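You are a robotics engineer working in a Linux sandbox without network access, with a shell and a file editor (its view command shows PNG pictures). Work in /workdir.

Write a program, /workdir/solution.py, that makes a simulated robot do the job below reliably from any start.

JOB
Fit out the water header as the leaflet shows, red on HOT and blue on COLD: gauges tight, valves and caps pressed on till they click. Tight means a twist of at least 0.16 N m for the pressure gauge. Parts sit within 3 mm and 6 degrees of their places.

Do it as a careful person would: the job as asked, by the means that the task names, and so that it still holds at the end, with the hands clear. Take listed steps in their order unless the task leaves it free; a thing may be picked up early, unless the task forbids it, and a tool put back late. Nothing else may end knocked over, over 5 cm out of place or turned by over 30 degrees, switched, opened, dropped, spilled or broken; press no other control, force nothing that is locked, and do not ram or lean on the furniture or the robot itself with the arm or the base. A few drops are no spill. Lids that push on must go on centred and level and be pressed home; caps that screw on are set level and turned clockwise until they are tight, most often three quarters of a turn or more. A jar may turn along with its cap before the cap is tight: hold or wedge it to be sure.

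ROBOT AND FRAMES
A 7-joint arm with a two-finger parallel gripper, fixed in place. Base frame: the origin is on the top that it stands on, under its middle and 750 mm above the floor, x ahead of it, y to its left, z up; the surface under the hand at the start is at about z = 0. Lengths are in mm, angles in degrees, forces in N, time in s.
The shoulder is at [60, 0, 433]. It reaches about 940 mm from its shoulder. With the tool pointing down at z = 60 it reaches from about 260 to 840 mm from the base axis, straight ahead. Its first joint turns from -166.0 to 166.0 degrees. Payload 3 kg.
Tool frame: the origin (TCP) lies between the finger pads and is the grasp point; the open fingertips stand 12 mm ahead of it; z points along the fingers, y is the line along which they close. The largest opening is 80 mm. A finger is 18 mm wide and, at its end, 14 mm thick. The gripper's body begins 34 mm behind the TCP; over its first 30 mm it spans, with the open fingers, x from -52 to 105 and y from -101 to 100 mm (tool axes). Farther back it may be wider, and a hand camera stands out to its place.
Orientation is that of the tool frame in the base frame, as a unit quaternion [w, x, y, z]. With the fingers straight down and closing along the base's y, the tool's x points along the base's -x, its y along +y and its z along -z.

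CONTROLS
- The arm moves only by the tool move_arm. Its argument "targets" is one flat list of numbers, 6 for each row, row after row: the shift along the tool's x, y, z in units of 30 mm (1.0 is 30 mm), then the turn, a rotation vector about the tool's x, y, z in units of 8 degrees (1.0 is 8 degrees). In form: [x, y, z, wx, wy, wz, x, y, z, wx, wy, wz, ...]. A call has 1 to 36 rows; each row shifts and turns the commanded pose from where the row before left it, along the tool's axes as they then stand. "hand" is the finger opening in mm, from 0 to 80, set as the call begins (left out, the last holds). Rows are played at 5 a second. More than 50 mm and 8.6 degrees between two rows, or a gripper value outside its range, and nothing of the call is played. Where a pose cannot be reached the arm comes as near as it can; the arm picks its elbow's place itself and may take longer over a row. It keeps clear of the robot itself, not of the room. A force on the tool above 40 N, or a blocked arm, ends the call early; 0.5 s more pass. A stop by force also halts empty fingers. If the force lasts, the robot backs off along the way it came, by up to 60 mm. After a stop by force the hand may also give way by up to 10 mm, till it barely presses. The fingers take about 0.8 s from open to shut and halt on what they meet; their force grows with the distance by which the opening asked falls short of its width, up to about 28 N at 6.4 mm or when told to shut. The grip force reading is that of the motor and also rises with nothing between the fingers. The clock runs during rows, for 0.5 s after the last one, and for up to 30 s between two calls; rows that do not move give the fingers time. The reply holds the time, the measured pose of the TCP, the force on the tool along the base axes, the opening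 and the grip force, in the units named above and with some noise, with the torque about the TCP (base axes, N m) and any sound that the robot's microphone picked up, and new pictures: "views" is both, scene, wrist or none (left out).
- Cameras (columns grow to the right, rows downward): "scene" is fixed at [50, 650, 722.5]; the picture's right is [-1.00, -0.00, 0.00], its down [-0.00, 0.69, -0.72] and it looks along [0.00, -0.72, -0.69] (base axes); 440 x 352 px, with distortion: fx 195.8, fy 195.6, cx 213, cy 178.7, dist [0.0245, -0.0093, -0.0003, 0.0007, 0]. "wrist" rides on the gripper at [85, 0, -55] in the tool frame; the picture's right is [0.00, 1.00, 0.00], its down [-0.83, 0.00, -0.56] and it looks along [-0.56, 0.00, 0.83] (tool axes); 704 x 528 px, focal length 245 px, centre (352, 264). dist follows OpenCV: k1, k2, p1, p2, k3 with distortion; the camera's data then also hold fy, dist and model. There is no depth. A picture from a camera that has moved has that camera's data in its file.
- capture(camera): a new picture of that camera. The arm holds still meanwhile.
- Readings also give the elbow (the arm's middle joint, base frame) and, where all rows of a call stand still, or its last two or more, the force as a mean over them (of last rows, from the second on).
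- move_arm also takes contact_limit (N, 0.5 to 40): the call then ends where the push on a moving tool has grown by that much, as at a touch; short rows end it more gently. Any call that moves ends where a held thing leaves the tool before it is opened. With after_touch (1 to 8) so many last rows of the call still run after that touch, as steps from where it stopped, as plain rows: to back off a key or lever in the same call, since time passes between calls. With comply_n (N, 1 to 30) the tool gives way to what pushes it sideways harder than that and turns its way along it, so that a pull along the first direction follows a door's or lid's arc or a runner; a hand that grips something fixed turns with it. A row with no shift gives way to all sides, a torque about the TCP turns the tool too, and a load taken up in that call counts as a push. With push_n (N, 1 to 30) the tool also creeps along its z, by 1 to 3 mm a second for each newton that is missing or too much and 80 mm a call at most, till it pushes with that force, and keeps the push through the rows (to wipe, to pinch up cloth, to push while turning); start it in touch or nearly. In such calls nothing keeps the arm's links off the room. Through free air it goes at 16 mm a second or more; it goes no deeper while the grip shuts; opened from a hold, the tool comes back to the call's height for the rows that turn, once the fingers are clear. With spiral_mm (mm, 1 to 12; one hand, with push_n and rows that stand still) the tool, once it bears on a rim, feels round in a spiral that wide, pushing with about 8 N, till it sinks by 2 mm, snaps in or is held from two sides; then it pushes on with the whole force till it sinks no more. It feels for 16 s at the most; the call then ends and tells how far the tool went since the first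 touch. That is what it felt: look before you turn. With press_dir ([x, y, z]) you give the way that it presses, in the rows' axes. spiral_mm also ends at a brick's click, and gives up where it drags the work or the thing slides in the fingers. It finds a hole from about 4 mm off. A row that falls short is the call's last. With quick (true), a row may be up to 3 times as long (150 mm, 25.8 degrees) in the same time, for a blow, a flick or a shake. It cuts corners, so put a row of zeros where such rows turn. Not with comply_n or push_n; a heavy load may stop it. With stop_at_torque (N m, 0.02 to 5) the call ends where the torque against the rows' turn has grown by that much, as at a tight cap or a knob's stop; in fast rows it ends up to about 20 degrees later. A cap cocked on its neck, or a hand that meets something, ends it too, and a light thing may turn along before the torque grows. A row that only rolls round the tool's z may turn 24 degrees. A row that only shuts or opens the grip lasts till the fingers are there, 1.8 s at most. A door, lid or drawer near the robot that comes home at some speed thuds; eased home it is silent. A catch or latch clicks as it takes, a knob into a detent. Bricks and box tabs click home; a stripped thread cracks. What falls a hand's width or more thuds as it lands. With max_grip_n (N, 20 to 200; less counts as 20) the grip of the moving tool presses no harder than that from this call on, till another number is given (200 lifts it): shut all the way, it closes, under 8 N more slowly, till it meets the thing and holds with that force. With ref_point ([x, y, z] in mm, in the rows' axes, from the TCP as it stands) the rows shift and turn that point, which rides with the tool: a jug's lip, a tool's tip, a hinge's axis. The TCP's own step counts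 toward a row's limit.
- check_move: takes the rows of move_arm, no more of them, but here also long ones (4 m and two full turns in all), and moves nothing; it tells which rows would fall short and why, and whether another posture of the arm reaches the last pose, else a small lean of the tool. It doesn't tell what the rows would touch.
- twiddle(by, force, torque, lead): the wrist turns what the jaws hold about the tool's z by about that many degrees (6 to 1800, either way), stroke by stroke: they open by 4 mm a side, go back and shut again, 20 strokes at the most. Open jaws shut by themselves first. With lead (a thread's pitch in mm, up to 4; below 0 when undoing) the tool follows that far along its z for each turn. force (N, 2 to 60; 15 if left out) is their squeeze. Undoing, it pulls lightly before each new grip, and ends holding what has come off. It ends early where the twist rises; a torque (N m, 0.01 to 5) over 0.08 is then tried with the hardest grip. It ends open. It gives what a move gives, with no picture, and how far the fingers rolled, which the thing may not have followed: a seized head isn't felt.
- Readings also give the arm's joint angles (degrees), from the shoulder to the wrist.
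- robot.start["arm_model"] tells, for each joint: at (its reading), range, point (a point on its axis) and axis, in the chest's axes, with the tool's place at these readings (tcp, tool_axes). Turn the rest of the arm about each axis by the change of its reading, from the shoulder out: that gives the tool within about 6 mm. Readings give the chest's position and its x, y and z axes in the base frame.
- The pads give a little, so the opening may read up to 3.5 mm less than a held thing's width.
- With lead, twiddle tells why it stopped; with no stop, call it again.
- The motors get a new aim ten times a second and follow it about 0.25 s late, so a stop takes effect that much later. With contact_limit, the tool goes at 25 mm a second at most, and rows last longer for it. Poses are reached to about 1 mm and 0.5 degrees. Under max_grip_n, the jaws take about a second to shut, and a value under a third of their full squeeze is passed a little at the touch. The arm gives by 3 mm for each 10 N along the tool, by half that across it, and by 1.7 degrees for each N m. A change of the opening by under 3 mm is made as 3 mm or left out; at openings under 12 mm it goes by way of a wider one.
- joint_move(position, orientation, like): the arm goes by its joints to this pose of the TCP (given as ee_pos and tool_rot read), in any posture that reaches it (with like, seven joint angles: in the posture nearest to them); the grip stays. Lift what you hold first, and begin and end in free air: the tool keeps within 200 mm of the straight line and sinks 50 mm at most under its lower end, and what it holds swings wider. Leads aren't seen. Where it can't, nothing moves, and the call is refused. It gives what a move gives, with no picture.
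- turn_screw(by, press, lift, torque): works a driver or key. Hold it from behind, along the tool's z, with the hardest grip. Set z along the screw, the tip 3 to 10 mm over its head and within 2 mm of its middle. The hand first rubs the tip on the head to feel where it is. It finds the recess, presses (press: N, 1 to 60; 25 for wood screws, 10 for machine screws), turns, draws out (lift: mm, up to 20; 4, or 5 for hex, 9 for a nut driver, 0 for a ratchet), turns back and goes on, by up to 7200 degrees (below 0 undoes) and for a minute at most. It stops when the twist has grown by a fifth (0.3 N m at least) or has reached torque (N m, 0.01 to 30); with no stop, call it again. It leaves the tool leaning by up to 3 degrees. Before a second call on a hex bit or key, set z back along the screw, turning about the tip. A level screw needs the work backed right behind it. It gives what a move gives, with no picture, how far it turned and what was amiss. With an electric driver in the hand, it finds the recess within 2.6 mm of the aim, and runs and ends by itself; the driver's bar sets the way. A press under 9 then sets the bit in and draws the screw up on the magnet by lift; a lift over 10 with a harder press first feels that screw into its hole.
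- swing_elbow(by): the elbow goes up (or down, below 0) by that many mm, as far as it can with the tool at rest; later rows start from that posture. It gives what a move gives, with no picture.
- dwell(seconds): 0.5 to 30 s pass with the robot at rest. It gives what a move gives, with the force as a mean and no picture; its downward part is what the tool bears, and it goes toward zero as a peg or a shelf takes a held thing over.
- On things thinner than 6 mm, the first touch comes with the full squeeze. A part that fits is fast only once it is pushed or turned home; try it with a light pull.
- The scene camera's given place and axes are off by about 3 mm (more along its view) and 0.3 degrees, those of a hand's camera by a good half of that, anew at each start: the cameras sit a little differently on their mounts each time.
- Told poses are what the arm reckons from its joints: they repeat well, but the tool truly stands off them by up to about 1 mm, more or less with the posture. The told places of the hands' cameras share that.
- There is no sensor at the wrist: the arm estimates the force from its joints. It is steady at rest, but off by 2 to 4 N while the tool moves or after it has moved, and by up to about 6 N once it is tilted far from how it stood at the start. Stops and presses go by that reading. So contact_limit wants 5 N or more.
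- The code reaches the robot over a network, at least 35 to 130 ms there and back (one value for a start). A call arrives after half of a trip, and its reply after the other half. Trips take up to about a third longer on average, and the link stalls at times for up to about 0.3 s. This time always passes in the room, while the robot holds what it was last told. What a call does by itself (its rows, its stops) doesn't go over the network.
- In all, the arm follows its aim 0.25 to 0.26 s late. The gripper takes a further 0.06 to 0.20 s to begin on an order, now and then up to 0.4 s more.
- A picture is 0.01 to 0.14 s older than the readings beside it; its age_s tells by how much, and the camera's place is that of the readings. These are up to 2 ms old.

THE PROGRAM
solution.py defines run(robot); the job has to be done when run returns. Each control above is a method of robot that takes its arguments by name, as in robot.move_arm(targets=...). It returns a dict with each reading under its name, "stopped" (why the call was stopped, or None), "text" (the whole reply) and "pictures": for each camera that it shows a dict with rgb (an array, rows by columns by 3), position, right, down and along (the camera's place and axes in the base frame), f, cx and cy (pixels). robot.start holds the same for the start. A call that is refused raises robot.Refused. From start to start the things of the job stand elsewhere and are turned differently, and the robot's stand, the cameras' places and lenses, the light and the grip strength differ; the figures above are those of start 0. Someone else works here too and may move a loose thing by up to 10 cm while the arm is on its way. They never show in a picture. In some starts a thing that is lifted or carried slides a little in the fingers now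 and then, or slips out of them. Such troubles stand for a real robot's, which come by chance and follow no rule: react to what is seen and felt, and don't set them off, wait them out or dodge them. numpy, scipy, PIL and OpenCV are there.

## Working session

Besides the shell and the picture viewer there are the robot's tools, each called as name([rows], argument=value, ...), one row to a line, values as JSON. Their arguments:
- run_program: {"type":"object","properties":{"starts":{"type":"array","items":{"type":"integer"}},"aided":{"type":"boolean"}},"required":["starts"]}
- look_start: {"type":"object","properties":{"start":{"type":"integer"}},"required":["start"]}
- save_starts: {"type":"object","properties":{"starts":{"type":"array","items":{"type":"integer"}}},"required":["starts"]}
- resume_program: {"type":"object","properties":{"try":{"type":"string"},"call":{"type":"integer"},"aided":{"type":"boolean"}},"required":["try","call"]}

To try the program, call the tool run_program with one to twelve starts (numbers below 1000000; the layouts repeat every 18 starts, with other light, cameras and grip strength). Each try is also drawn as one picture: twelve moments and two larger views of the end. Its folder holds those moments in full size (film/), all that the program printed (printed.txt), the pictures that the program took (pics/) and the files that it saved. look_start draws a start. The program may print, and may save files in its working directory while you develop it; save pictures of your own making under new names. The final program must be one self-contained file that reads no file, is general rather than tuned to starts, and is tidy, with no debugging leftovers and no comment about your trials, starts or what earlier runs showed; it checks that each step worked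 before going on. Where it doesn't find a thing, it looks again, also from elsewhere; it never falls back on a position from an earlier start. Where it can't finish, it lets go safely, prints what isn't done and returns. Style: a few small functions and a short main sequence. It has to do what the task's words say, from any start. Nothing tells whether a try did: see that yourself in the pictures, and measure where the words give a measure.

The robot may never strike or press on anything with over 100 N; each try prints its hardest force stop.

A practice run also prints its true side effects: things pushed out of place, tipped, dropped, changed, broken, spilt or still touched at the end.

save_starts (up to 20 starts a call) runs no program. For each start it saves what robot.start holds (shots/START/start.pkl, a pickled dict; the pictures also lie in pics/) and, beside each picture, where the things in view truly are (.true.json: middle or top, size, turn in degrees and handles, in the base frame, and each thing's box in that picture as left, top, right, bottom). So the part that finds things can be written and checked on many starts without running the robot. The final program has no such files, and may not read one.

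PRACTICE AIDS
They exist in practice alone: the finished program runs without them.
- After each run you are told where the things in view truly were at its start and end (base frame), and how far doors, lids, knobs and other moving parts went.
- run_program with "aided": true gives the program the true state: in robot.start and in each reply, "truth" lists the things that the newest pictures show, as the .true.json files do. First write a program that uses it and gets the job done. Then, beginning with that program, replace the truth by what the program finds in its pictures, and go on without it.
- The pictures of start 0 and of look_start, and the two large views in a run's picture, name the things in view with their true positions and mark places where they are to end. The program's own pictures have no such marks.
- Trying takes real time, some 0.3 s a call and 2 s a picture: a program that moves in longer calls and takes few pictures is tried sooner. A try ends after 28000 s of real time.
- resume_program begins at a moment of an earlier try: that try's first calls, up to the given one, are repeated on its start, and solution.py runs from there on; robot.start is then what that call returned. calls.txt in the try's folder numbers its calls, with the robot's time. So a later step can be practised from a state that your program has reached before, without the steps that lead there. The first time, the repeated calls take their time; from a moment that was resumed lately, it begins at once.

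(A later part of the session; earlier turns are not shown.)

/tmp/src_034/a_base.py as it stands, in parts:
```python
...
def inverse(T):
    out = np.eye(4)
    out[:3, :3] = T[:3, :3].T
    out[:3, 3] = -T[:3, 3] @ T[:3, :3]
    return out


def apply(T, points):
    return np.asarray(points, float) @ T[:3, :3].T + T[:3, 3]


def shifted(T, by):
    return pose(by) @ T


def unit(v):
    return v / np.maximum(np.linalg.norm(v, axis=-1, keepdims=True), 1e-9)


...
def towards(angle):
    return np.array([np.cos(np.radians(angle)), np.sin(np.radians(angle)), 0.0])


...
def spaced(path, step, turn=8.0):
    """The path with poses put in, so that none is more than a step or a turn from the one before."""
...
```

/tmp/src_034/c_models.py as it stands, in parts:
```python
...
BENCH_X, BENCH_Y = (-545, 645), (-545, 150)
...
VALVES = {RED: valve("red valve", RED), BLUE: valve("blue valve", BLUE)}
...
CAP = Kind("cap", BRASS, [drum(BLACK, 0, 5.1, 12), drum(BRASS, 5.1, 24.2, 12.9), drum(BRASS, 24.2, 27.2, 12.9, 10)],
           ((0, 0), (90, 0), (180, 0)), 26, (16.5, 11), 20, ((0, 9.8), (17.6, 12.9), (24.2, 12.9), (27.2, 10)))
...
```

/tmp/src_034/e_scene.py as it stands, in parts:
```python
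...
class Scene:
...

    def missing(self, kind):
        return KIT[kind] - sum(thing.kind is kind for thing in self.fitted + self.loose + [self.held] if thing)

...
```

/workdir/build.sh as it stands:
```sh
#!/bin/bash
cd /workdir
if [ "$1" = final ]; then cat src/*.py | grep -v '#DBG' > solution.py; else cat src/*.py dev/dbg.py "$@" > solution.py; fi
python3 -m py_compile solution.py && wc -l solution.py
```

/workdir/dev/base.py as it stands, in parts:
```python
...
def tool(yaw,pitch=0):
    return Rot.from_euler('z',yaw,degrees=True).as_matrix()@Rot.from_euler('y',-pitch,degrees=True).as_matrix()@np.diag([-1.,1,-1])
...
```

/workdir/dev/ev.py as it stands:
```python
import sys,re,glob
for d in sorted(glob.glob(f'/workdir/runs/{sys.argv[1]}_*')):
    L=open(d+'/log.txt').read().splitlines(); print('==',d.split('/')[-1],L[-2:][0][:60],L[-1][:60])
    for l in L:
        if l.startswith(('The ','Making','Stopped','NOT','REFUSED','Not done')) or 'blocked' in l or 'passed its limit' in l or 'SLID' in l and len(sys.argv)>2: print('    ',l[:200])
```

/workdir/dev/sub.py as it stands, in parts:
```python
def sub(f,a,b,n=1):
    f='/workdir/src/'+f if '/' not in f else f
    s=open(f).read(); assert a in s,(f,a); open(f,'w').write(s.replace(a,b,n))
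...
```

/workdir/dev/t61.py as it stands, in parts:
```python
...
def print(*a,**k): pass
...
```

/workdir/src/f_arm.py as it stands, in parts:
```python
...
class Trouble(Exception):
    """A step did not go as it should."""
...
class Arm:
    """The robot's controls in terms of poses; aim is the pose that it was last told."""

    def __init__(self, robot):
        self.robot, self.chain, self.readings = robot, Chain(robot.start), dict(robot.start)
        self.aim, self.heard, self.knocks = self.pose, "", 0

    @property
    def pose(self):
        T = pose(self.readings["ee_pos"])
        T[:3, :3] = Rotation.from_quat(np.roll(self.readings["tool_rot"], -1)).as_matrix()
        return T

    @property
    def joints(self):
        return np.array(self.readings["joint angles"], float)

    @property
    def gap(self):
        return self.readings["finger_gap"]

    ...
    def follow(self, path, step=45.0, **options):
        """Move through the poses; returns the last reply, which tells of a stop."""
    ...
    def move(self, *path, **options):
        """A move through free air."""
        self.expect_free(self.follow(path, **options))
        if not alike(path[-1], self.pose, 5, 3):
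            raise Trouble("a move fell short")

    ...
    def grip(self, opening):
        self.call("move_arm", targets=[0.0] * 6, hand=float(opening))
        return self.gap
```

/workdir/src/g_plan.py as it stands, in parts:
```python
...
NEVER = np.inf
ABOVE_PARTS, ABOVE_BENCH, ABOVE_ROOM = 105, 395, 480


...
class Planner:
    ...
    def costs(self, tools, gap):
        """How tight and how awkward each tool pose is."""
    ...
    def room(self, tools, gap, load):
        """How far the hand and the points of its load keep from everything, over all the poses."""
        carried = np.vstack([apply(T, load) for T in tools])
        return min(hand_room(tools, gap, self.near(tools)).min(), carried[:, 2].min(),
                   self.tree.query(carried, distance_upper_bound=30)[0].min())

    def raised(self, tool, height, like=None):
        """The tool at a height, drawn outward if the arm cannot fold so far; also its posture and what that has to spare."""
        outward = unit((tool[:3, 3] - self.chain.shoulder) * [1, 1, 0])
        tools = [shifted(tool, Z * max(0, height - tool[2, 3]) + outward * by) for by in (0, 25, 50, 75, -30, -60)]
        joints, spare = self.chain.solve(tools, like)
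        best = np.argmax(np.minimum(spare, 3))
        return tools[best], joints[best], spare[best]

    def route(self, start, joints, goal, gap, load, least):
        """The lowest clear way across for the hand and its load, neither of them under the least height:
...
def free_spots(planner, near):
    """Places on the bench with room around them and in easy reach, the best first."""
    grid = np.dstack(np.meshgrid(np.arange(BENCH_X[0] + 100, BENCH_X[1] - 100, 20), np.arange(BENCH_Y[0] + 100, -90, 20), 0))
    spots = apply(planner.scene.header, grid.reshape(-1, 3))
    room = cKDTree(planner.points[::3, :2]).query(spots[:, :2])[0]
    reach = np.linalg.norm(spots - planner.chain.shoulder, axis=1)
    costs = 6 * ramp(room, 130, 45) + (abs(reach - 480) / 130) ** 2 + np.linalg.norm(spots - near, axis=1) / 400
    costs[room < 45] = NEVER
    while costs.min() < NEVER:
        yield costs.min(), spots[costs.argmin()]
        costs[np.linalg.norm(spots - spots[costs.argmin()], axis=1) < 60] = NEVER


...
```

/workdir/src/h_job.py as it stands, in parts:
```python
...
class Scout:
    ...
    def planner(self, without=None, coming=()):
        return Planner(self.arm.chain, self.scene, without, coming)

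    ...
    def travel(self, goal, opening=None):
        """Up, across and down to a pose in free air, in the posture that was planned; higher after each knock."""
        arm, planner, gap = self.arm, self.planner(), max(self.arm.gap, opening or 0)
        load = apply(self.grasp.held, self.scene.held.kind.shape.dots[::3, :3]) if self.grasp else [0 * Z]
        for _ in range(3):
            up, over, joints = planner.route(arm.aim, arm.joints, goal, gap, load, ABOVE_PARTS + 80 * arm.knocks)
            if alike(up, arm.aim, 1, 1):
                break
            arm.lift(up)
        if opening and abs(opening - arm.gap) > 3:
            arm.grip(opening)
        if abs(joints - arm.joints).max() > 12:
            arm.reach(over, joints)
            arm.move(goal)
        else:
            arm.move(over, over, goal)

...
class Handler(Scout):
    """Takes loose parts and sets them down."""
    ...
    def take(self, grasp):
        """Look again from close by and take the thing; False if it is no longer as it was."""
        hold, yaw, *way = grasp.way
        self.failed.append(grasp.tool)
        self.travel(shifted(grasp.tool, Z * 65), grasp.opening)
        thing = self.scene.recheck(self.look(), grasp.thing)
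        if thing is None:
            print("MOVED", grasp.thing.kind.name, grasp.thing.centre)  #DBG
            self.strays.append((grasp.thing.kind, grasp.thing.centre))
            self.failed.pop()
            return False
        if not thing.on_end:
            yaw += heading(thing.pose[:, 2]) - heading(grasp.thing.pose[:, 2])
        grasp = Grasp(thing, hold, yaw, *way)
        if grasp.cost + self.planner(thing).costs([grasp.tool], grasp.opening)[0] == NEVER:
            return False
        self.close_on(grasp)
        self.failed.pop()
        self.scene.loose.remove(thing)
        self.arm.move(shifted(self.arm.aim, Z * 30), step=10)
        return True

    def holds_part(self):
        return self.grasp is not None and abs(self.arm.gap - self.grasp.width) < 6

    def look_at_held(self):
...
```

run_program(starts=[1015,1007,1017,1008,1011,1000], aided=true)

```text
start 1015: the program ran to its end; ended at 1273 s after 758 calls; force stops 1, the hardest at 40 N; side effects: none; picture: runs/036_start1015/film.png
truly, at the start (base frame, mm): red pipe stub middle [435.0, -50.0, 45.0], turned -90.0 degrees; red pipe stub middle [435.0, 0.0, 45.0], turned -90.0 degrees; red pipe stub middle [435.0, 50.0, 45.0], turned -90.0 degrees; blue pipe stub middle [399.0, -529.0, 45.0], turned -102.0 degrees; blue pipe stub middle [388.0, -577.0, 45.0], turned -102.0 degrees; blue pipe stub middle [377.0, -626.0, 45.0], turned -102.0 degrees; red valve middle [288.0, -283.0, 11.0], turned 98.0 degrees; test cap middle [309.0, -167.0, 14.0], turned -19.0 degrees; red valve middle [257.0, 135.0, 11.0], turned -28.0 degrees; test cap middle [507.0, -51.0, 14.0], turned 59.0 degrees; red valve middle [498.0, 13.0, 11.0], turned -148.0 degrees; test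 cap middle [335.0, -40.0, 14.0], turned -94.0 degrees; blue valve middle [288.0, -241.0, 11.0], turned -79.0 degrees; test cap middle [155.0, -383.0, 14.0], turned 32.0 degrees; blue valve middle [252.0, -388.0, 11.0], turned 68.0 degrees; test cap middle [495.0, -624.0, 14.0], turned -156.0 degrees
truly, at the end (base frame, mm): red pipe stub middle [482.0, -251.0, 134.0], turned -32.0 degrees; red pipe stub middle [482.0, -326.0, 134.0], turned -28.0 degrees; red pipe stub middle [483.0, -177.0, 134.0], turned -44.0 degrees; blue pipe stub middle [399.0, -177.0, 134.0], turned 169.0 degrees; blue pipe stub middle [398.0, -251.0, 134.0], turned -92.0 degrees; blue pipe stub middle [400.0, -326.0, 134.0], turned -109.0 degrees; red valve middle [476.0, -250.0, 85.0], turned -89.0 degrees; test cap middle [398.0, -251.0, 170.0], turned 20.0 degrees; red valve middle [476.0, -175.0, 85.0], turned -92.0 degrees; test cap middle [483.0, -177.0, 170.0], turned 33.0 degrees; red valve middle [476.0, -325.0, 85.0], turned -89.0 degrees; test cap middle [399.0, -177.0, 170.0], turned -88.0 degrees; blue valve middle [392.0, -175.0, 85.0], turned -90.0 degrees; test cap middle [482.0, -251.0, 170.0], turned 95.0 degrees; blue valve middle [393.0, -325.0, 85.0], turned -90.0 degrees; test cap middle [482.0, -326.0, 170.0], turned -167.0 degrees
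MOVED blue valve [ 195.43 -526.14   28.5 ]
MOVED blue valve [  54.72 -486.     13.69]
The cap on COLD outlet 1: the fingers did not get hold of the cap.
MOVED cap [ 424.78 -693.07   13.52]
All parts are fitted.
calls 758 t 1272.8 cpu 103

start 1007: the program ran to its end; ended at 1235 s after 747 calls; force stops 0; side effects: none; picture: runs/036_start1007/film.png
truly, at the start (base frame, mm): red pipe stub middle [435.0, -50.0, 45.0], turned -90.0 degrees; red pipe stub middle [435.0, 0.0, 45.0], turned -90.0 degrees; red pipe stub middle [435.0, 50.0, 45.0], turned -90.0 degrees; blue pipe stub middle [447.0, -531.0, 45.0], turned -71.0 degrees; blue pipe stub middle [463.0, -578.0, 45.0], turned -71.0 degrees; blue pipe stub middle [480.0, -626.0, 45.0], turned -71.0 degrees; red valve middle [305.0, 19.0, 11.0], turned 76.0 degrees; test cap middle [311.0, -285.0, 14.0], turned -72.0 degrees; red valve middle [228.0, -136.0, 11.0], turned -176.0 degrees; test cap middle [492.0, -93.0, 14.0], turned 8.0 degrees; red valve middle [330.0, -213.0, 12.0], turned -41.0 degrees; test cap middle [304.0, -51.0, 14.0], turned -24.0 degrees; blue valve middle [301.0, -602.0, 11.0], turned -109.0 degrees; test cap middle [212.0, -346.0, 14.0], turned -162.0 degrees; blue valve middle [289.0, -467.0, 11.0], turned -88.0 degrees; test cap middle [287.0, -404.0, 14.0], turned -168.0 degrees
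truly, at the end (base frame, mm): red pipe stub middle [482.0, -250.0, 134.0], turned 129.0 degrees; red pipe stub middle [482.0, -325.0, 134.0], turned 123.0 degrees; red pipe stub middle [482.0, -175.0, 134.0], turned 130.0 degrees; blue pipe stub middle [398.0, -175.0, 134.0], turned -136.0 degrees; blue pipe stub middle [399.0, -250.0, 134.0], turned -15.0 degrees; blue pipe stub middle [398.0, -325.0, 134.0], turned -39.0 degrees; red valve middle [476.0, -175.0, 85.0], turned -89.0 degrees; test cap middle [398.0, -176.0, 170.0], turned -60.0 degrees; red valve middle [476.0, -325.0, 85.0], turned -91.0 degrees; test cap middle [399.0, -250.0, 170.0], turned 101.0 degrees; red valve middle [476.0, -250.0, 85.0], turned -90.0 degrees; test cap middle [398.0, -325.0, 170.0], turned -86.0 degrees; blue valve middle [392.0, -250.0, 85.0], turned -90.0 degrees; test cap middle [482.0, -326.0, 170.0], turned 117.0 degrees; blue valve middle [392.0, -325.0, 85.0], turned -89.0 degrees; test cap middle [482.0, -250.0, 170.0], turned -148.0 degrees
NOT HOME blue valve on COLD outlet 1 True
MOVED blue valve [ 133.82 -504.32   28.5 ]
The blue valve on COLD outlet 2: the part slipped out of the fingers.
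MOVED blue valve [ 150.76 -511.45   13.73]
MOVED blue valve [ 154.65 -484.71   28.5 ]
All parts are fitted.
calls 747 t 1234.8 cpu 97

start 1017: the program ran to its end; ended at 1236 s after 735 calls; force stops 0; side effects: none; picture: runs/036_start1017/film.png
truly, at the start (base frame, mm): red pipe stub middle [426.0, -9.0, 45.0], turned -97.0 degrees; red pipe stub middle [432.0, 41.0, 45.0], turned -97.0 degrees; red pipe stub middle [438.0, 90.0, 45.0], turned -97.0 degrees; blue pipe stub middle [407.0, -478.0, 45.0], turned -101.0 degrees; blue pipe stub middle [397.0, -527.0, 45.0], turned -101.0 degrees; blue pipe stub middle [388.0, -576.0, 45.0], turned -101.0 degrees; red valve middle [518.0, 88.0, 11.0], turned 143.0 degrees; test cap middle [477.0, 219.0, 14.0], turned 157.0 degrees; red valve middle [296.0, -81.0, 11.0], turned 118.0 degrees; test cap middle [213.0, 171.0, 14.0], turned 3.0 degrees; red valve middle [515.0, -17.0, 11.0], turned -176.0 degrees; test cap middle [322.0, 121.0, 14.0], turned -123.0 degrees; blue valve middle [333.0, -281.0, 12.0], turned -15.0 degrees; test cap middle [207.0, -314.0, 14.0], turned 87.0 degrees; blue valve middle [326.0, -734.0, 11.0], turned 180.0 degrees; blue valve middle [266.0, -503.0, 11.0], turned -179.0 degrees
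truly, at the end (base frame, mm): red pipe stub middle [481.0, -275.0, 134.0], turned -150.0 degrees; red pipe stub middle [482.0, -200.0, 134.0], turned -135.0 degrees; red pipe stub middle [482.0, -125.0, 134.0], turned -135.0 degrees; blue pipe stub middle [398.0, -125.0, 134.0], turned 165.0 degrees; blue pipe stub middle [398.0, -200.0, 134.0], turned 164.0 degrees; blue pipe stub middle [398.0, -275.0, 134.0], turned -102.0 degrees; red valve middle [476.0, -125.0, 85.0], turned -91.0 degrees; test cap middle [482.0, -124.0, 170.0], turned 54.0 degrees; red valve middle [476.0, -200.0, 85.0], turned -91.0 degrees; test cap middle [398.0, -275.0, 170.0], turned -67.0 degrees; red valve middle [476.0, -275.0, 85.0], turned -90.0 degrees; test cap middle [399.0, -201.0, 170.0], turned -171.0 degrees; blue valve middle [392.0, -275.0, 85.0], turned -90.0 degrees; test cap middle [398.0, -125.0, 170.0], turned 137.0 degrees; blue valve middle [392.0, -125.0, 85.0], turned -89.0 degrees; test cap middle [482.0, -200.0, 170.0], turned -28.0 degrees
All parts are fitted.
calls 735 t 1236.4 cpu 102

start 1008: the program ran to its end; ended at 1281 s after 747 calls; force stops 0; side effects: none; picture: runs/036_start1008/film.png
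truly, at the start (base frame, mm): red pipe stub middle [168.0, 206.0, 45.0], turned -54.0 degrees; red pipe stub middle [138.0, 247.0, 45.0], turned -54.0 degrees; red pipe stub middle [108.0, 287.0, 45.0], turned -54.0 degrees; blue pipe stub middle [613.0, -141.0, 45.0], turned -49.0 degrees; blue pipe stub middle [645.0, -179.0, 45.0], turned -49.0 degrees; blue pipe stub middle [678.0, -217.0, 45.0], turned -49.0 degrees; red valve middle [290.0, -40.0, 11.0], turned 161.0 degrees; test cap middle [-44.0, 380.0, 14.0], turned -163.0 degrees; red valve middle [368.0, 22.0, 11.0], turned -43.0 degrees; test cap middle [303.0, 236.0, 14.0], turned 136.0 degrees; red valve middle [107.0, 422.0, 11.0], turned -120.0 degrees; test cap middle [259.0, 317.0, 14.0], turned -18.0 degrees; blue valve middle [649.0, -36.0, 11.0], turned -48.0 degrees; test cap middle [419.0, -134.0, 14.0], turned 32.0 degrees; blue valve middle [676.0, -342.0, 11.0], turned -168.0 degrees; test cap middle [436.0, -38.0, 14.0], turned -14.0 degrees
truly, at the end (base frame, mm): red pipe stub middle [501.0, 111.0, 134.0], turned 83.0 degrees; red pipe stub middle [447.0, 164.0, 134.0], turned 74.0 degrees; red pipe stub middle [394.0, 217.0, 134.0], turned -91.0 degrees; blue pipe stub middle [441.0, 52.0, 134.0], turned -134.0 degrees; blue pipe stub middle [336.0, 159.0, 134.0], turned -150.0 degrees; blue pipe stub middle [388.0, 105.0, 134.0], turned -134.0 degrees; red valve middle [496.0, 107.0, 85.0], turned -45.0 degrees; test cap middle [337.0, 159.0, 170.0], turned 123.0 degrees; red valve middle [443.0, 160.0, 85.0], turned -44.0 degrees; test cap middle [441.0, 52.0, 170.0], turned -135.0 degrees; red valve middle [390.0, 213.0, 85.0], turned -43.0 degrees; test cap middle [501.0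, 111.0, 170.0], turned 175.0 degrees; blue valve middle [437.0, 48.0, 85.0], turned -45.0 degrees; test cap middle [447.0, 164.0, 170.0], turned 15.0 degrees; blue valve middle [384.0, 101.0, 85.0], turned -45.0 degrees; test cap middle [388.0, 105.0, 170.0], turned 31.0 degrees
MOVED red valve [ 369.04 -361.24   13.71]
All parts are fitted.
calls 747 t 1281.2 cpu 124

start 1011: the program ran to its end; ended at 2131 s after 1491 calls; force stops 1, the hardest at 40 N; side effects: pex valve blue2 on the floor; picture: runs/036_start1011/film.png
truly, at the start (base frame, mm): red pipe stub middle [108.0, 277.0, 45.0], turned -22.0 degrees; red pipe stub middle [62.0, 295.0, 45.0], turned -22.0 degrees; red pipe stub middle [16.0, 314.0, 45.0], turned -22.0 degrees; blue pipe stub middle [470.0, 448.0, 45.0], turned -11.0 degrees; blue pipe stub middle [519.0, 438.0, 45.0], turned -11.0 degrees; blue pipe stub middle [568.0, 429.0, 45.0], turned -11.0 degrees; red valve middle [258.0, 265.0, 11.0], turned -129.0 degrees; test cap middle [-128.0, 371.0, 14.0], turned 98.0 degrees; red valve middle [15.0, 415.0, 11.0], turned 151.0 degrees; test cap middle [333.0, 310.0, 14.0], turned 100.0 degrees; red valve middle [-218.0, 403.0, 11.0], turned 97.0 degrees; test cap middle [-76.0, 395.0, 14.0], turned -128.0 degrees; blue valve middle [672.0, 327.0, 11.0], turned 156.0 degrees; test cap middle [496.0, 316.0, 14.0], turned 55.0 degrees; blue valve middle [521.0, 175.0, 11.0], turned -172.0 degrees; test cap middle [526.0, 249.0, 14.0], turned 29.0 degrees
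truly, at the end (base frame, mm): red pipe stub middle [108.0, 277.0, 45.0], turned -22.0 degrees; red pipe stub middle [62.0, 295.0, 45.0], turned -22.0 degrees; red pipe stub middle [16.0, 314.0, 45.0], turned -22.0 degrees; blue pipe stub middle [470.0, 448.0, 45.0], turned -11.0 degrees; blue pipe stub middle [519.0, 438.0, 45.0], turned -11.0 degrees; blue pipe stub middle [568.0, 429.0, 45.0], turned -11.0 degrees; red valve middle [275.0, 477.0, 85.0], turned 1.0 degrees; test cap middle [-128.0, 371.0, 14.0], turned 98.0 degrees; red valve middle [200.0, 477.0, 85.0], turned 0.0 degrees; test cap middle [333.0, 310.0, 14.0], turned 100.0 degrees; red valve middle [125.0, 477.0, 85.0], turned 2.0 degrees; test cap middle [-76.0, 395.0, 14.0], turned -128.0 degrees; blue valve middle [200.0, 393.0, 85.0], turned 0.0 degrees; test cap middle [496.0, 316.0, 14.0], turned 55.0 degrees; blue valve middle [125.0, 393.0, 85.0], turned 1.0 degrees; test cap middle [526.0, 249.0, 14.0], turned 29.0 degrees
MOVED red valve [514.49  14.7   13.67]
MOVED blue valve [534.69  94.66  13.68]
MOVED blue valve [534.09  94.27  13.66]
The blue valve on COLD outlet 3: the part slipped out of the fingers.
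The blue valve on COLD outlet 3: no blue valve was found.
The blue valve on COLD outlet 3: no blue valve was found.
The blue valve on COLD outlet 3: no blue valve was found.
The blue valve on COLD outlet 3: no blue valve was found.
The blue valve on COLD outlet 3: no blue valve was found.
The blue valve on COLD outlet 3: no blue valve was found.
The blue valve on COLD outlet 3: no blue valve was found.
The blue valve on COLD outlet 3: no blue valve was found.
Stopped: blue valve on COLD outlet 3 could not be fitted.
Not done: blue valve on COLD outlet 3, red stub on HOT outlet 1, red stub on HOT outlet 2, red stub on HOT outlet 3, blue stub on COLD outlet 1, blue stub on COLD outlet 2, blue stub on COLD outlet 3, cap on HOT outlet 1, cap on HOT outlet 2, cap on HOT outlet 3, cap on COLD outlet 1, cap on COLD outlet 2, cap on COLD outlet 3
calls 1491 t 2130.8 cpu 126

start 1000: the program ran to its end; ended at 1512 s after 913 calls; force stops 0; side effects: none; picture: runs/036_start1000/film.png
truly, at the start (base frame, mm): red pipe stub middle [427.0, 282.0, 45.0], turned -81.0 degrees; red pipe stub middle [419.0, 331.0, 45.0], turned -81.0 degrees; red pipe stub middle [411.0, 380.0, 45.0], turned -81.0 degrees; blue pipe stub middle [360.0, -188.0, 45.0], turned -95.0 degrees; blue pipe stub middle [356.0, -238.0, 45.0], turned -95.0 degrees; blue pipe stub middle [351.0, -288.0, 45.0], turned -95.0 degrees; red valve middle [230.0, 412.0, 11.0], turned -12.0 degrees; red valve middle [517.0, 511.0, 11.0], turned -92.0 degrees; test cap middle [284.0, 83.0, 14.0], turned -63.0 degrees; red valve middle [509.0, 288.0, 11.0], turned 79.0 degrees; blue valve middle [106.0, -281.0, 11.0], turned 66.0 degrees; test cap middle [495.0, -183.0, 14.0],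 turned -88.0 degrees; blue valve middle [484.0, -380.0, 11.0], turned 80.0 degrees; test cap middle [287.0, -3.0, 14.0], turned 54.0 degrees; blue valve middle [436.0, -495.0, 11.0], turned 71.0 degrees; test cap middle [210.0, -465.0, 14.0], turned -37.0 degrees
truly, at the end (base frame, mm): red pipe stub middle [483.0, 24.0, 134.0], turned -178.0 degrees; red pipe stub middle [484.0, 175.0, 134.0], turned 89.0 degrees; red pipe stub middle [484.0, 100.0, 134.0], turned -107.0 degrees; blue pipe stub middle [400.0, 25.0, 134.0], turned -28.0 degrees; blue pipe stub middle [399.0, 99.0, 134.0], turned -133.0 degrees; blue pipe stub middle [399.0, 175.0, 134.0], turned -131.0 degrees; red valve middle [477.0, 100.0, 85.0], turned -91.0 degrees; test cap middle [399.0, 99.0, 170.0], turned 76.0 degrees; red valve middle [477.0, 175.0, 85.0], turned -89.0 degrees; test cap middle [485.0, 175.0, 170.0], turned -51.0 degrees; red valve middle [477.0, 25.0, 85.0], turned -90.0 degrees; test cap middle [485.0, 100.0, 170.0], turned 51.0 degrees; blue valve middle [393.0, 25.0, 85.0], turned -91.0 degrees; test cap middle [401.0, 25.0, 170.0], turned 25.0 degrees; blue valve middle [392.0, 175.0, 85.0], turned -90.0 degrees; test cap middle [399.0, 175.0, 170.0], turned -145.0 degrees
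MOVED cap [285.05  83.05  13.55]
The red valve on HOT outlet 1: the part slipped out of the fingers.
MOVED red valve [ -3.03 543.77  28.5 ]
The blue valve on COLD outlet 1: the part slipped out of the fingers.
The blue valve on COLD outlet 1: the part slipped out of the fingers.
MOVED blue valve [ 195.71 -314.86   13.71]
MOVED blue valve [ 335.41 -435.35   13.69]
The blue valve on COLD outlet 2: the part slipped out of the fingers.
MOVED blue valve [239.18 390.56  13.8 ]
MOVED cap [ 74.78 464.4   13.6 ]
The cap on HOT outlet 2: the part slipped out of the fingers.
All parts are fitted.
calls 913 t 1511.4 cpu 124
```

```bash
cd /workdir; grep -B32 -A12 "slipped" runs/036_start1011/log.txt | cut -c1-190 | head -80; for r in runs/03[2-6]_*; do grep -H "left the tool" $r/log.txt | cut -c1-170; done
```

```text
 #398 move_arm {} t 761.0 p [ -0.3 -42.2 141.2] F [-0.9, 0.8, 1.7] gap 23.2 j [ 70  18   0 150  -2  12 -17]  {'stops so far': '1, the hardest at 40 N'}
 #399 picture 56
   held blue valve [-0.15  0.29 -0.34] [-0.03  0.64  0.01] 1.55 1.55
   site [ 0.05 -0.04 -0.05]
 #400 move_arm {} t 762.7 p [  0.  -42.  133.4] F [0.8, 1.0, 0.0] gap 23.2 j [ 69  20   1 150  -1  11 -19]  {'stops so far': '1, the hardest at 40 N'}
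 #401 move_arm {'contact_limit': 7} t 764.9 p [  0.  -42.4 123.3] F [-0.4, 0.2, 1.0] gap 23.2 j [ 69  22   1 149  -2   9 -19] stopped in row 8: the force on the tool changed by as much as wa
   foot 70.83283130097038 mouth 72.5 seat 56.5
 #402 move_arm {} t 766.1 p [  0.5 -42.3 120.9] F [-1.2, -2.5, 4.7] gap 23.2 j [ 69  22   1 149  -2   9 -19]  {'stops so far': '1, the hardest at 40 N'}
 #403 move_arm {} t 767.3 p [  0.4 -42.1 119. ] F [-2.0, -3.4, 8.8] gap 23.2 j [ 69  22   1 149  -2   9 -19]  {'stops so far': '1, the hardest at 40 N'}
 #404 move_arm {} t 768.5 p [  0.6 -42.1 115.2] F [-2.4, -2.8, 6.6] gap 23.2 j [ 69  23   1 149  -2   9 -19]  {'stops so far': '1, the hardest at 40 N'}
 #405 move_arm {} t 769.7 p [  0.4 -41.7 114.4] F [-2.7, -4.1, 11.7] gap 23.2 j [ 69  23   1 148  -2   9 -19]  {'stops so far': '1, the hardest at 40 N'}
 #406 move_arm {} t 770.9 p [  0.5 -41.4 113.4] F [-2.6, -3.6, 17.0] gap 23.2 j [ 69  24   1 148  -2   8 -18]  {'stops so far': '1, the hardest at 40 N'}
 #407 move_arm {} t 772.1 p [  0.5 -41.  113. ] F [-3.2, -4.2, 20.5] gap 23.2 j [ 69  24   1 148  -2   8 -18]  {'stops so far': '1, the hardest at 40 N'}
 #408 move_arm {} t 773.2 p [  0.6 -41.3 109.2] F [-2.0, -3.3, 16.4] gap 23.2 j [ 69  24   1 148  -2   7 -18]  {'heard': 'snap', 'stops so far': '1, the hardest at 40 N'}
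   pressed 56.73309715644404 snap 16.4
 #409 move_arm {} t 774.2 p [  0.6 -41.4 109.2] F [-0.4, -0.5, 3.3] gap 23.2 j [ 69  24   1 149  -2   7 -18]  {'stops so far': '1, the hardest at 40 N'}
 #410 move_arm {'hand': 43.0} t 775.5 p [  0.6 -41.4 109.2] F [-0.2, 0.1, 2.9] gap 42.9 j [ 69  24   1 149  -2   7 -18]  {'stops so far': '1, the hardest at 40 N'}
 #411 move_arm {} t 776.9 p [  1.  -41.5 153.6] F [0.3, 0.0, 0.0] gap 42.9 j [ 68  16   2 151  -2  13 -18]  {'stops so far': '1, the hardest at 40 N'}
 #412 picture 57
   on seat 0.9 0.88 0.51
   seen blue valve on COLD outlet 2 [0.46 0.01 0.84] [-0.11 -1.92 -0.66]
take blue valve on COLD outlet 3 [ 586.95 -192.14   14.77] 88 [ 5. 41.  0.  0.  0. 18.  0.] 11.3 False
 #413 joint_move {} t 779.4 p [304.  -10.7 132.3] F [-1.3, -0.3, 1.4] gap 42.9 j [ 42  39   2 110  -1  31 -21]  {'stops so far': '1, the hardest at 40 N'}
 #414 joint_move {} t 781.4 p [ 569.2 -207.9  104.3] F [0.0, -0.3, 1.5] gap 42.9 j [ 18  62   0  70   0  48 -23]  {'stops so far': '1, the hardest at 40 N'}
 #415 move_arm {} t 782.4 p [ 569.1 -207.1   85. ] F [-0.2, 0.8, 1.3] gap 42.9 j [ 18  65   0  68   0  47 -23]  {'stops so far': '1, the hardest at 40 N'}
 #416 picture 58
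   closer 1.66 1.66
 #417 move_arm {} t 783.6 p [ 569.8 -207.    70.6] F [-0.2, -0.1, 0.6] gap 42.9 j [ 18  67   0  66   0  47 -22]  {'stops so far': '1, the hardest at 40 N'}
 #418 move_arm {'contact_limit': 8} t 786.6 p [ 569.1 -207.3   20.8] F [1.2, -0.4, 1.4] gap 42.9 j [ 18  74   0  60   0  46 -22]  {'stops so far': '1, the hardest at 40 N'}
 #419 move_arm {'hand': 0.0} t 787.6 p [ 569.1 -207.3   20.9] F [1.2, -0.4, 1.4] gap 27.0 j [ 18  74   0  60   0  46 -22]  {'stops so far': '1, the hardest at 40 N'}
 #420 move_arm {} t 789.2 p [ 569.  -207.3   50.9] F [0.4, -0.8, 0.1] gap 26.6 j [ 18  70   0  64   0  46 -22]  {'stops so far': '1, the hardest at 40 N'}
 #421 move_arm {} t 790.7 p [ 569.8 -207.5  124.9] F [-0.2, -0.4, 1.1] gap 0.0 j [ 18  60   0  71   0  49 -21] stopped in row 3: the held thing left the tool; the commanded pose is now the m
The blue valve on COLD outlet 3: the part slipped out of the fingers.
 #422 move_arm {} t 791.7 p [ 569.6 -207.6  165.2] F [-0.8, -2.0, 1.6] gap 0.0 j [ 18  55   0  73   0  52 -21]  {'heard': 'thud', 'stops so far': '1, the hardest at 40 N'}
 #423 move_arm {'hand': 80.0} t 793.3 p [ 569.4 -207.4  164.8] F [-0.9, -2.0, 1.3] gap 80.2 j [ 18  55   0  73   0  52 -21]  {'stops so far': '1, the hardest at 40 N'}
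 #424 joint_move {} t 795.1 p [ 506.9 -228.5  270.4] F [-0.5, -1.0, 2.2] gap 80.2 j [ 20  35   1  92 -12  57 -63]  {'stops so far': '1, the hardest at 40 N'}
 #425 move_arm {} t 796.1 p [ 506.9 -228.4  270. ] F [-0.6, -0.8, 2.1] gap 80.2 j [ 20  35   1  92 -12  57 -63]  {'stops so far': '1, the hardest at 40 N'}
 #426 picture 59
 #427 move_arm {} t 797.7 p [ 493.8 -192.4  270. ] F [0.2, -0.3, 0.9] gap 80.2 j [ 22  35   2  91 -12  58 -60]  {'stops so far': '1, the hardest at 40 N'}
 #428 picture 60
 #429 joint_move {} t 799.4 p [ 499.9 -400.5  270.3] F [0.5, 0.1, 1.0] gap 80.2 j [  7  27  -2 105 -12  49 -76]  {'stops so far': '1, the hardest at 40 N'}
 #430 move_arm {} t 800.4 p [ 500.  -400.   270.2] F [0.6, 0.3, 1.0] gap 80.2 j [  7  27  -2 105 -12  49 -76]  {'stops so far': '1, the hardest at 40 N'}
 #431 picture 61
 #432 joint_move {} t 802.3 p [419.7 -54.3 269.4] F [0.9, -1.5, 0.7] gap 80.2 j [ 36  36   1  89 -10  61 -48]  {'stops so far': '1, the hardest at 40 N'}
 #433 move_arm {} t 803.3 p [420.8 -54.6 270.5] F [0.5, -0.8, 0.4] gap 80.2 j [ 36  36   1  89 -10  61 -48]  {'stops so far': '1, the hardest at 40 N'}
runs/032_start0/log.txt: #99 move_arm {} t 316.5 p [-445.7  -17.3  164.7] F [-0.2, -1.0, -1.8] gap 0.0 j [ 71  30  28 127 -50  71 -16] stopped in row 3: the held thing le
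runs/032_start4/log.txt: #188 move_arm {} t 468.4 p [ 155.  -244.   132.6] F [-0.3, 1.0, -0.9] gap 0.0 j [-24  21   0 147   1  12  62] stopped in row 3: the held thing le
runs/032_start4/log.txt: #328 move_arm {} t 674.3 p [ 315.7 -145.4   49.6] F [-0.8, 0.8, 0.0] gap 0.0 j [-22  66   0  69   5  75   6] stopped in row 5: the held thing lef
runs/032_start4/log.txt: #701 move_arm {} t 1225.2 p [ 388.7 -275.9  125.6] F [0.5, -0.7, 0.6] gap 0.0 j [-35  45   0 100   0  35 -56] stopped in row 3: the held thing le
runs/033_start9/log.txt: #108 move_arm {} t 343.6 p [ 238.2 -308.5   49. ] F [0.4, 1.8, 0.8] gap 0.0 j [ -68   39   -3  134 -110   41   -8] stopped in row 5: the held thi
runs/036_start1000/log.txt: #171 move_arm {} t 435.5 p [-445.1 -445.5  157.1] F [0.2, -0.4, 0.6] gap 0.0 j [ 76  30  19 126 -20  28  46] stopped in row 3: the held thing 
runs/036_start1000/log.txt: #372 joint_move {} t 724.0 p [-279.5 -200.6  173.1] F [1.3, 0.2, 3.1] gap 0.0 j [  52   14    3  150   98   40 -156] the held thing left the t
runs/036_start1000/log.txt: #404 move_arm {} t 767.5 p [488.5  65.7  50.6] F [0.2, -0.8, 0.8] gap 0.0 j [-40  47  -1 112   2  21 -34] stopped in row 5: the held thing lef
runs/036_start1000/log.txt: #508 move_arm {} t 913.4 p [ 539.8 -109.6   76.4] F [2.3, -0.2, 3.2] gap 0.0 j [ -73   45    4  112   47   56 -153] stopped in row 3: the held
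runs/036_start1000/log.txt: #791 joint_move {} t 1330.7 p [421.1 -30.9 163.4] F [0.9, 0.1, 0.4] gap 0.0 j [-42  19   0 142   0  20  17] the held thing left the tool; the 
runs/036_start1007/log.txt: #366 move_arm {} t 697.0 p [ 259.  -301.1   82.7] F [0.0, -0.3, -3.0] gap 0.0 j [ -80   36   -1  130    2   14 -119] stopped in row 5: the hel
runs/036_start1011/log.txt: #421 move_arm {} t 790.7 p [ 569.8 -207.5  124.9] F [-0.2, -0.4, 1.1] gap 0.0 j [ 18  60   0  71   0  49 -21] stopped in row 3: the held thing
```

```bash
cd /workdir; for r in runs/02[6-9]_* runs/03[0-6]_*; do [ -f $r/log.txt ] && awk -v r=$r '/^take/{last=$0; if(w){print "      next:",$0; w=0}} /left the tool/{print r; print "      prev:",last; print "      slip:",substr($0,1,75); w=1}' $r/log.txt; done | cut -c1-170
```

```text
runs/027_start12
      prev: take cap on COLD outlet 1 [ 215.13 -120.58   13.59] 0 [ 16. 352.   0.   0.   0.  18.] 3.5 True
      slip:  #681 joint_move {} t 1181.2 p [ 215.2 -119.9  149.5] F [1.2, -1.1, -1.8] g
      next: take cap on COLD outlet 1 [ 221.73 -118.43   13.6 ] 0 [16. 25.  0.  0.  0. 18.] 3.6 True
runs/030_start4
      prev: take red valve on HOT outlet 1 [  15.35 -298.2    14.09] 90 [ 48. -65. -45.   0.   0.  18.   0.] 8.0 False
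      slip:  #124 move_arm {} t 365.1 p [  36.7 -306.3   49.1] F [1.7, 1.1, 1.0] gap 0.
      next: take red valve on HOT outlet 1 [-467.57  -48.55   14.41] 90 [ 48.  54. -45.   0.   0.  18.   0.] 8.0 False
runs/030_start4
      prev: take red valve on HOT outlet 1 [ 255.63 -444.55   28.5 ] 0 [ 48. 290.   0.   0.   0.  18.   0.] 0.0 True
      slip:  #160 joint_move {} t 421.5 p [ 217.5 -233.5  124. ] F [0.7, 1.8, -0.2] gap
      next: take red valve on HOT outlet 1 [  21.69 -299.81   13.49] 94 [ 48. -69. -45.   0.   0.  18.   0.] 8.0 False
runs/030_start4
      prev: take blue valve on COLD outlet 1 [ 293.99 -150.24   14.01] 89 [ 48. -31. -30.   0.   0.  18.   0.] 9.1 False
      slip:  #350 move_arm {} t 699.9 p [ 315.7 -145.4   98.9] F [0.4, 1.6, 0.7] gap 0.
      next: take blue valve on COLD outlet 1 [ 421.04 -124.46   13.36] 90 [ 52. -23.   0.   0.   0.  18.   0.] 10.6 False
runs/032_start0
      prev: take red valve on HOT outlet 1 [-423.77  -11.34   14.3 ] 90 [ 48. 151. -45.   0.   0.  18.   0.] 8.0 False
      slip:  #99 move_arm {} t 316.5 p [-445.7  -17.3  164.7] F [-0.2, -1.0, -1.8] gap 
      next: take red valve on HOT outlet 1 [-472.42  -30.75   14.19] 92 [ 48. 167. -45.   0.   0.  18.   0.] 8.6 False
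runs/032_start4
      prev: take red valve on HOT outlet 2 [ 155.55 -243.83   28.5 ] 0 [ 48. 273.   0.   0.   0.  18.   0.] 0.0 True
      slip:  #188 move_arm {} t 468.4 p [ 155.  -244.   132.6] F [-0.3, 1.0, -0.9] gap 
      next: take red valve on HOT outlet 2 [ 114.52 -284.39   13.68] 90 [52.  6.  0.  0.  0. 18.  0.] 10.7 False
runs/032_start4
      prev: take blue valve on COLD outlet 1 [ 294.17 -150.41   14.22] 90 [ 48. -31. -30.   0.   0.  18.   0.] 9.2 False
      slip:  #328 move_arm {} t 674.3 p [ 315.7 -145.4   49.6] F [-0.8, 0.8, 0.0] gap 0
      next: take blue valve on COLD outlet 1 [ 297.7  -147.36   13.54] 90 [ 50. -28.   0.   0.   0.  18.   0.] 10.3 False
runs/032_start4
      prev: take cap on HOT outlet 2 [ 388.37 -276.25   13.53] 0 [16. 22.  0.  0.  0. 18.  0.] 0.0 True
      slip:  #701 move_arm {} t 1225.2 p [ 388.7 -275.9  125.6] F [0.5, -0.7, 0.6] gap 
      next: take cap on HOT outlet 2 [ 339.2  -318.46   13.6 ] 0 [16. 15.  0.  0.  0. 18.  0.] 0.0 True
runs/033_start9
      prev: take red valve on HOT outlet 1 [ 255.76 -324.48   13.67] 90 [ 48.  45. -45.   0.   0.  18.   0.] 8.0 False
      slip:  #108 move_arm {} t 343.6 p [ 238.2 -308.5   49. ] F [0.4, 1.8, 0.8] gap 0.
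      next: take red valve on HOT outlet 1 [ 254.21 -323.12   13.99] 90 [ 48.  48. -45.   0.   0.  18.   0.] 8.3 False
runs/036_start1000
      prev: take red valve on HOT outlet 1 [-445.22 -445.58   28.5 ] 0 [48. 65.  0.  0.  0. 18.  0.] 0.0 True
      slip:  #171 move_arm {} t 435.5 p [-445.1 -445.5  157.1] F [0.2, -0.4, 0.6] gap 0
      next: take red valve on HOT outlet 1 [-313.58 -214.36   14.55] 91 [50. 79.  0.  0.  0. 18.  0.] 10.5 False
runs/036_start1000
      prev: take blue valve on COLD outlet 1 [ 385.61 -336.77   14.38] 91 [ 48. -22. -45.   0.   0.  18.   0.] 8.0 False
      slip:  #372 joint_move {} t 724.0 p [-279.5 -200.6  173.1] F [1.3, 0.2, 3.1] gap 
      next: take blue valve on COLD outlet 1 [484.62  42.55  14.25] 89 [52. -9.  0.  0.  0. 18.  0.] 10.7 False
runs/036_start1000
      prev: take blue valve on COLD outlet 1 [484.62  42.55  14.25] 89 [52. -9.  0.  0.  0. 18.  0.] 10.7 False
      slip:  #404 move_arm {} t 767.5 p [488.5  65.7  50.6] F [0.2, -0.8, 0.8] gap 0.0 
      next: take blue valve on COLD outlet 1 [480.56  40.34  13.69] 90 [52.  8.  0.  0.  0. 18.  0.] 10.7 False
runs/036_start1000
      prev: take blue valve on COLD outlet 2 [ 543.32 -106.82   12.76] 90 [ 48. -15. -45.   0.   0.  18.   0.] 8.0 False
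      slip:  #508 move_arm {} t 913.4 p [ 539.8 -109.6   76.4] F [2.3, -0.2, 3.2] gap 0
      next: take blue valve on COLD outlet 2 [ 488.16 -200.64   13.69] 90 [ 52. 278.   0.   0.   0.  18.   0.] 10.7 False
runs/036_start1000
      prev: take cap on HOT outlet 2 [ 564.44 -229.85   13.57] 0 [ 16. 271.   0.   0.   0.  18.   0.] 0.0 True
      slip:  #791 joint_move {} t 1330.7 p [421.1 -30.9 163.4] F [0.9, 0.1, 0.4] gap 0.
      next: take cap on HOT outlet 2 [-436.59 -181.53   13.57] 0 [ 16. 108.   0.   0.   0.  18.   0.] 0.0 True
runs/036_start1007
      prev: take blue valve on COLD outlet 2 [ 258.08 -300.53   27.8 ] 1 [48. 37.  0.  0.  0. 18.  0.] 0.1 True
      slip:  #366 move_arm {} t 697.0 p [ 259.  -301.1   82.7] F [0.0, -0.3, -3.0] gap 
      next: take blue valve on COLD outlet 2 [ 261.7  -289.26   13.73] 93 [  48. -176.  -45.    0.    0.   18.    0.] 8.0 False
runs/036_start1011
      prev: take blue valve on COLD outlet 3 [ 586.95 -192.14   14.77] 88 [ 5. 41.  0.  0.  0. 18.  0.] 11.3 False
      slip:  #421 move_arm {} t 790.7 p [ 569.8 -207.5  124.9] F [-0.2, -0.4, 1.1] gap 
```

```bash
cd /workdir; cat > /tmp/e.py <<'E'
exec(open('/workdir/dev/sub.py').read())
sub('g_plan.py','ABOVE_PARTS, ABOVE_BENCH, ABOVE_ROOM = 105, 395, 480\n','ABOVE_PARTS, ABOVE_RACKS, ABOVE_BENCH, ABOVE_ROOM = 50, 105, 395, 480\nOFF_EDGE = 190\n')
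sub('g_plan.py','''    def raised(self''','''    def inward(self, tool, gap, load):
        """A low way from the bench's edges, as far as it is clear, so that a part that slips stays on the bench."""
        by = self.scene.from_edges(tool[:3, 3], OFF_EDGE)
        for share, up, turn in itertools.product((1, 0.6), (0, 16), (0, 25, -25, 50, -50)):
            goal = shifted(tool, apply(pose(Z * up, Z * turn), by * share / towards(turn)[0]))
            path = spaced([tool, shifted(tool, Z * up), goal], 8)
            if np.linalg.norm(by) > 15 and self.room(path, gap, load) > 7 and self.costs([goal], gap)[0] < NEVER:
                return path
        return []

    def raised(self''')
sub('g_plan.py','''    costs[room < 45] = NEVER
''','''    costs += np.linalg.norm(planner.scene.from_edges(spots, OFF_EDGE), axis=1) / 18
    costs[room < 45] = NEVER
''')
sub('e_scene.py','''    def missing(self''','''    def from_edges(self, points, margin):
        """The shifts that would take points so far from the bench's open edges."""
        points = apply(inverse(self.header), points)
        low, high = (BENCH_X[0] + margin, BENCH_Y[0] + margin, -np.inf), (BENCH_X[1] - margin, np.inf, np.inf)
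        return (np.clip(points, low, high) - points) @ self.header[:3, :3].T

    def missing(self''')
sub('h_job.py','''        load = apply(self.grasp.held, self.scene.held.kind.shape.dots[::3, :3]) if self.grasp else [0 * Z]
        for _ in range(3):
            up, over, joints = planner.route(arm.aim, arm.joints, goal, gap, load, ABOVE_PARTS + 80 * arm.knocks)
''','''        load, least = (self.grasp.load, ABOVE_PARTS) if self.grasp else ([0 * Z], ABOVE_RACKS)
        for _ in range(3):
            up, over, joints = planner.route(arm.aim, arm.joints, goal, gap, load, least + 80 * arm.knocks)
''')
sub('g_plan.py','''    @property
    def lean(self)''','''    @property
    def load(self):
        return apply(self.held, self.thing.kind.shape.dots[::3, :3])

    @property
    def lean(self)''')
sub('h_job.py','''        self.arm.move(shifted(self.arm.aim, Z * 30), step=10)
        return True
''','''        self.arm.move(shifted(self.arm.aim, Z * 30), step=10)
        if path := self.planner().inward(self.arm.aim, self.arm.gap, grasp.load):
            print("   inward", path[-1][:3, 3] - path[0][:3, 3])  #DBG
            self.arm.move(*path)
        return True
''')
E
python3 /tmp/e.py; grep -n "def follow" -A14 src/f_arm.py; python3 dev/ev.py 036
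```

```text
114:    def follow(self, path, step=45.0, **options):
115-        """Move through the poses; returns the last reply, which tells of a stop."""
116-        path = spaced([self.aim, *path], step)
117-        path.append(path[-1])
118-        rows = [np.r_[apply(inverse(A), B[:3, 3]) / 30, turn_between(A, B) / 8] for A, B in zip(path, path[1:])]
119-        for first in range(0, len(rows), 36):
120-            last = min(first + 36, len(rows))
121-            reply = self.call("move_arm", path[last], targets=np.ravel(rows[first:last]).tolist(), **options)
122-            if reply["stopped"]:
123-                break
124-        return reply
125-
126-    def expect_free(self, reply):
127-        if reply["stopped"]:
128-            self.knocks += 1
== 036_start1000  #913 picture 123 calls 913 t 1511.4 cpu 124
     The red valve on HOT outlet 1: the part slipped out of the fingers.
     The blue valve on COLD outlet 1: the part slipped out of the fingers.
     The blue valve on COLD outlet 1: the part slipped out of the fingers.
     The blue valve on COLD outlet 2: the part slipped out of the fingers.
     The cap on HOT outlet 2: the part slipped out of the fingers.
== 036_start1007  #747 picture 103 calls 747 t 1234.8 cpu 97
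     NOT HOME blue valve on COLD outlet 1 True
     The blue valve on COLD outlet 2: the part slipped out of the fingers.
== 036_start1008  #747 picture 98 calls 747 t 1281.2 cpu 124
== 036_start1011  #1491 picture 378 calls 1491 t 2130.8 cpu 126
      #342 move_arm {} t 678.2 p [-74.6 -41.7 108.8] F [-1.3, 0.2, 2.3] gap 23.2 j [ 78  23   2 152  -2   4  -9] stopped in row 3: the force on the tool passed its limit at 40 N (the readings are from af {
     The blue valve on COLD outlet 3: the part slipped out of the fingers.
     The blue valve on COLD outlet 3: no blue valve was found.
     The blue valve on COLD outlet 3: no blue valve was found.
     The blue valve on COLD outlet 3: no blue valve was found.
     The blue valve on COLD outlet 3: no blue valve was found.
     The blue valve on COLD outlet 3: no blue valve was found.
     The blue valve on COLD outlet 3: no blue valve was found.
     The blue valve on COLD outlet 3: no blue valve was found.
     The blue valve on COLD outlet 3: no blue valve was found.
     Stopped: blue valve on COLD outlet 3 could not be fitted.
     Not done: blue valve on COLD outlet 3, red stub on HOT outlet 1, red stub on HOT outlet 2, red stub on HOT outlet 3, blue stub on COLD outlet 1, blue stub on COLD outlet 2, blue stub on COLD outlet 3,
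== 036_start1015  #758 picture 101 calls 758 t 1272.8 cpu 103
      #347 move_arm {} t 676.3 p [-75.  -40.5 108.8] F [0.5, 0.4, 1.9] gap 23.1 j [-30  22   2 155   0   3 -28] stopped in row 3: the force on the tool passed its limit at 40 N (the readings are from af {'
     The cap on COLD outlet 1: the fingers did not get hold of the cap.
== 036_start1017  #735 picture 100 calls 735 t 1236.4 cpu 102
```

```bash
cd /workdir; cat > dev/chaos.py <<'E'

_take=Handler.take; _rng=np.random.default_rng(); _dropped=[]
def _chaos_take(s,grasp):
    ok=_take(s,grasp); k=grasp.thing.kind
    if ok and k not in VALVES.values() and _dropped.count(k)<(2 if k is CAP else 1) and _rng.random()<0.6:
        _dropped.append(k); h=_rng.uniform(20,90)
        by=unit(apply(s.scene.header,(50,-200,0))-s.arm.aim[:3,3]*[1,1,0])*_rng.uniform(0,60)
        s.arm.follow([shifted(s.arm.aim,Z*h),shifted(s.arm.aim,Z*h+by)@pose(turn=Y*_rng.uniform(-15,15))]); s.arm.grip(s.arm.gap+12); s.arm.grip(0)
        print('CHAOS drop',k.name,apply(HINV[0],s.arm.aim[:3,3]))
        raise Trouble('the part slipped out of the fingers')
    return ok
Handler.take=_chaos_take
E
./build.sh dev/chaos.py
```

```text
1771 solution.py
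```

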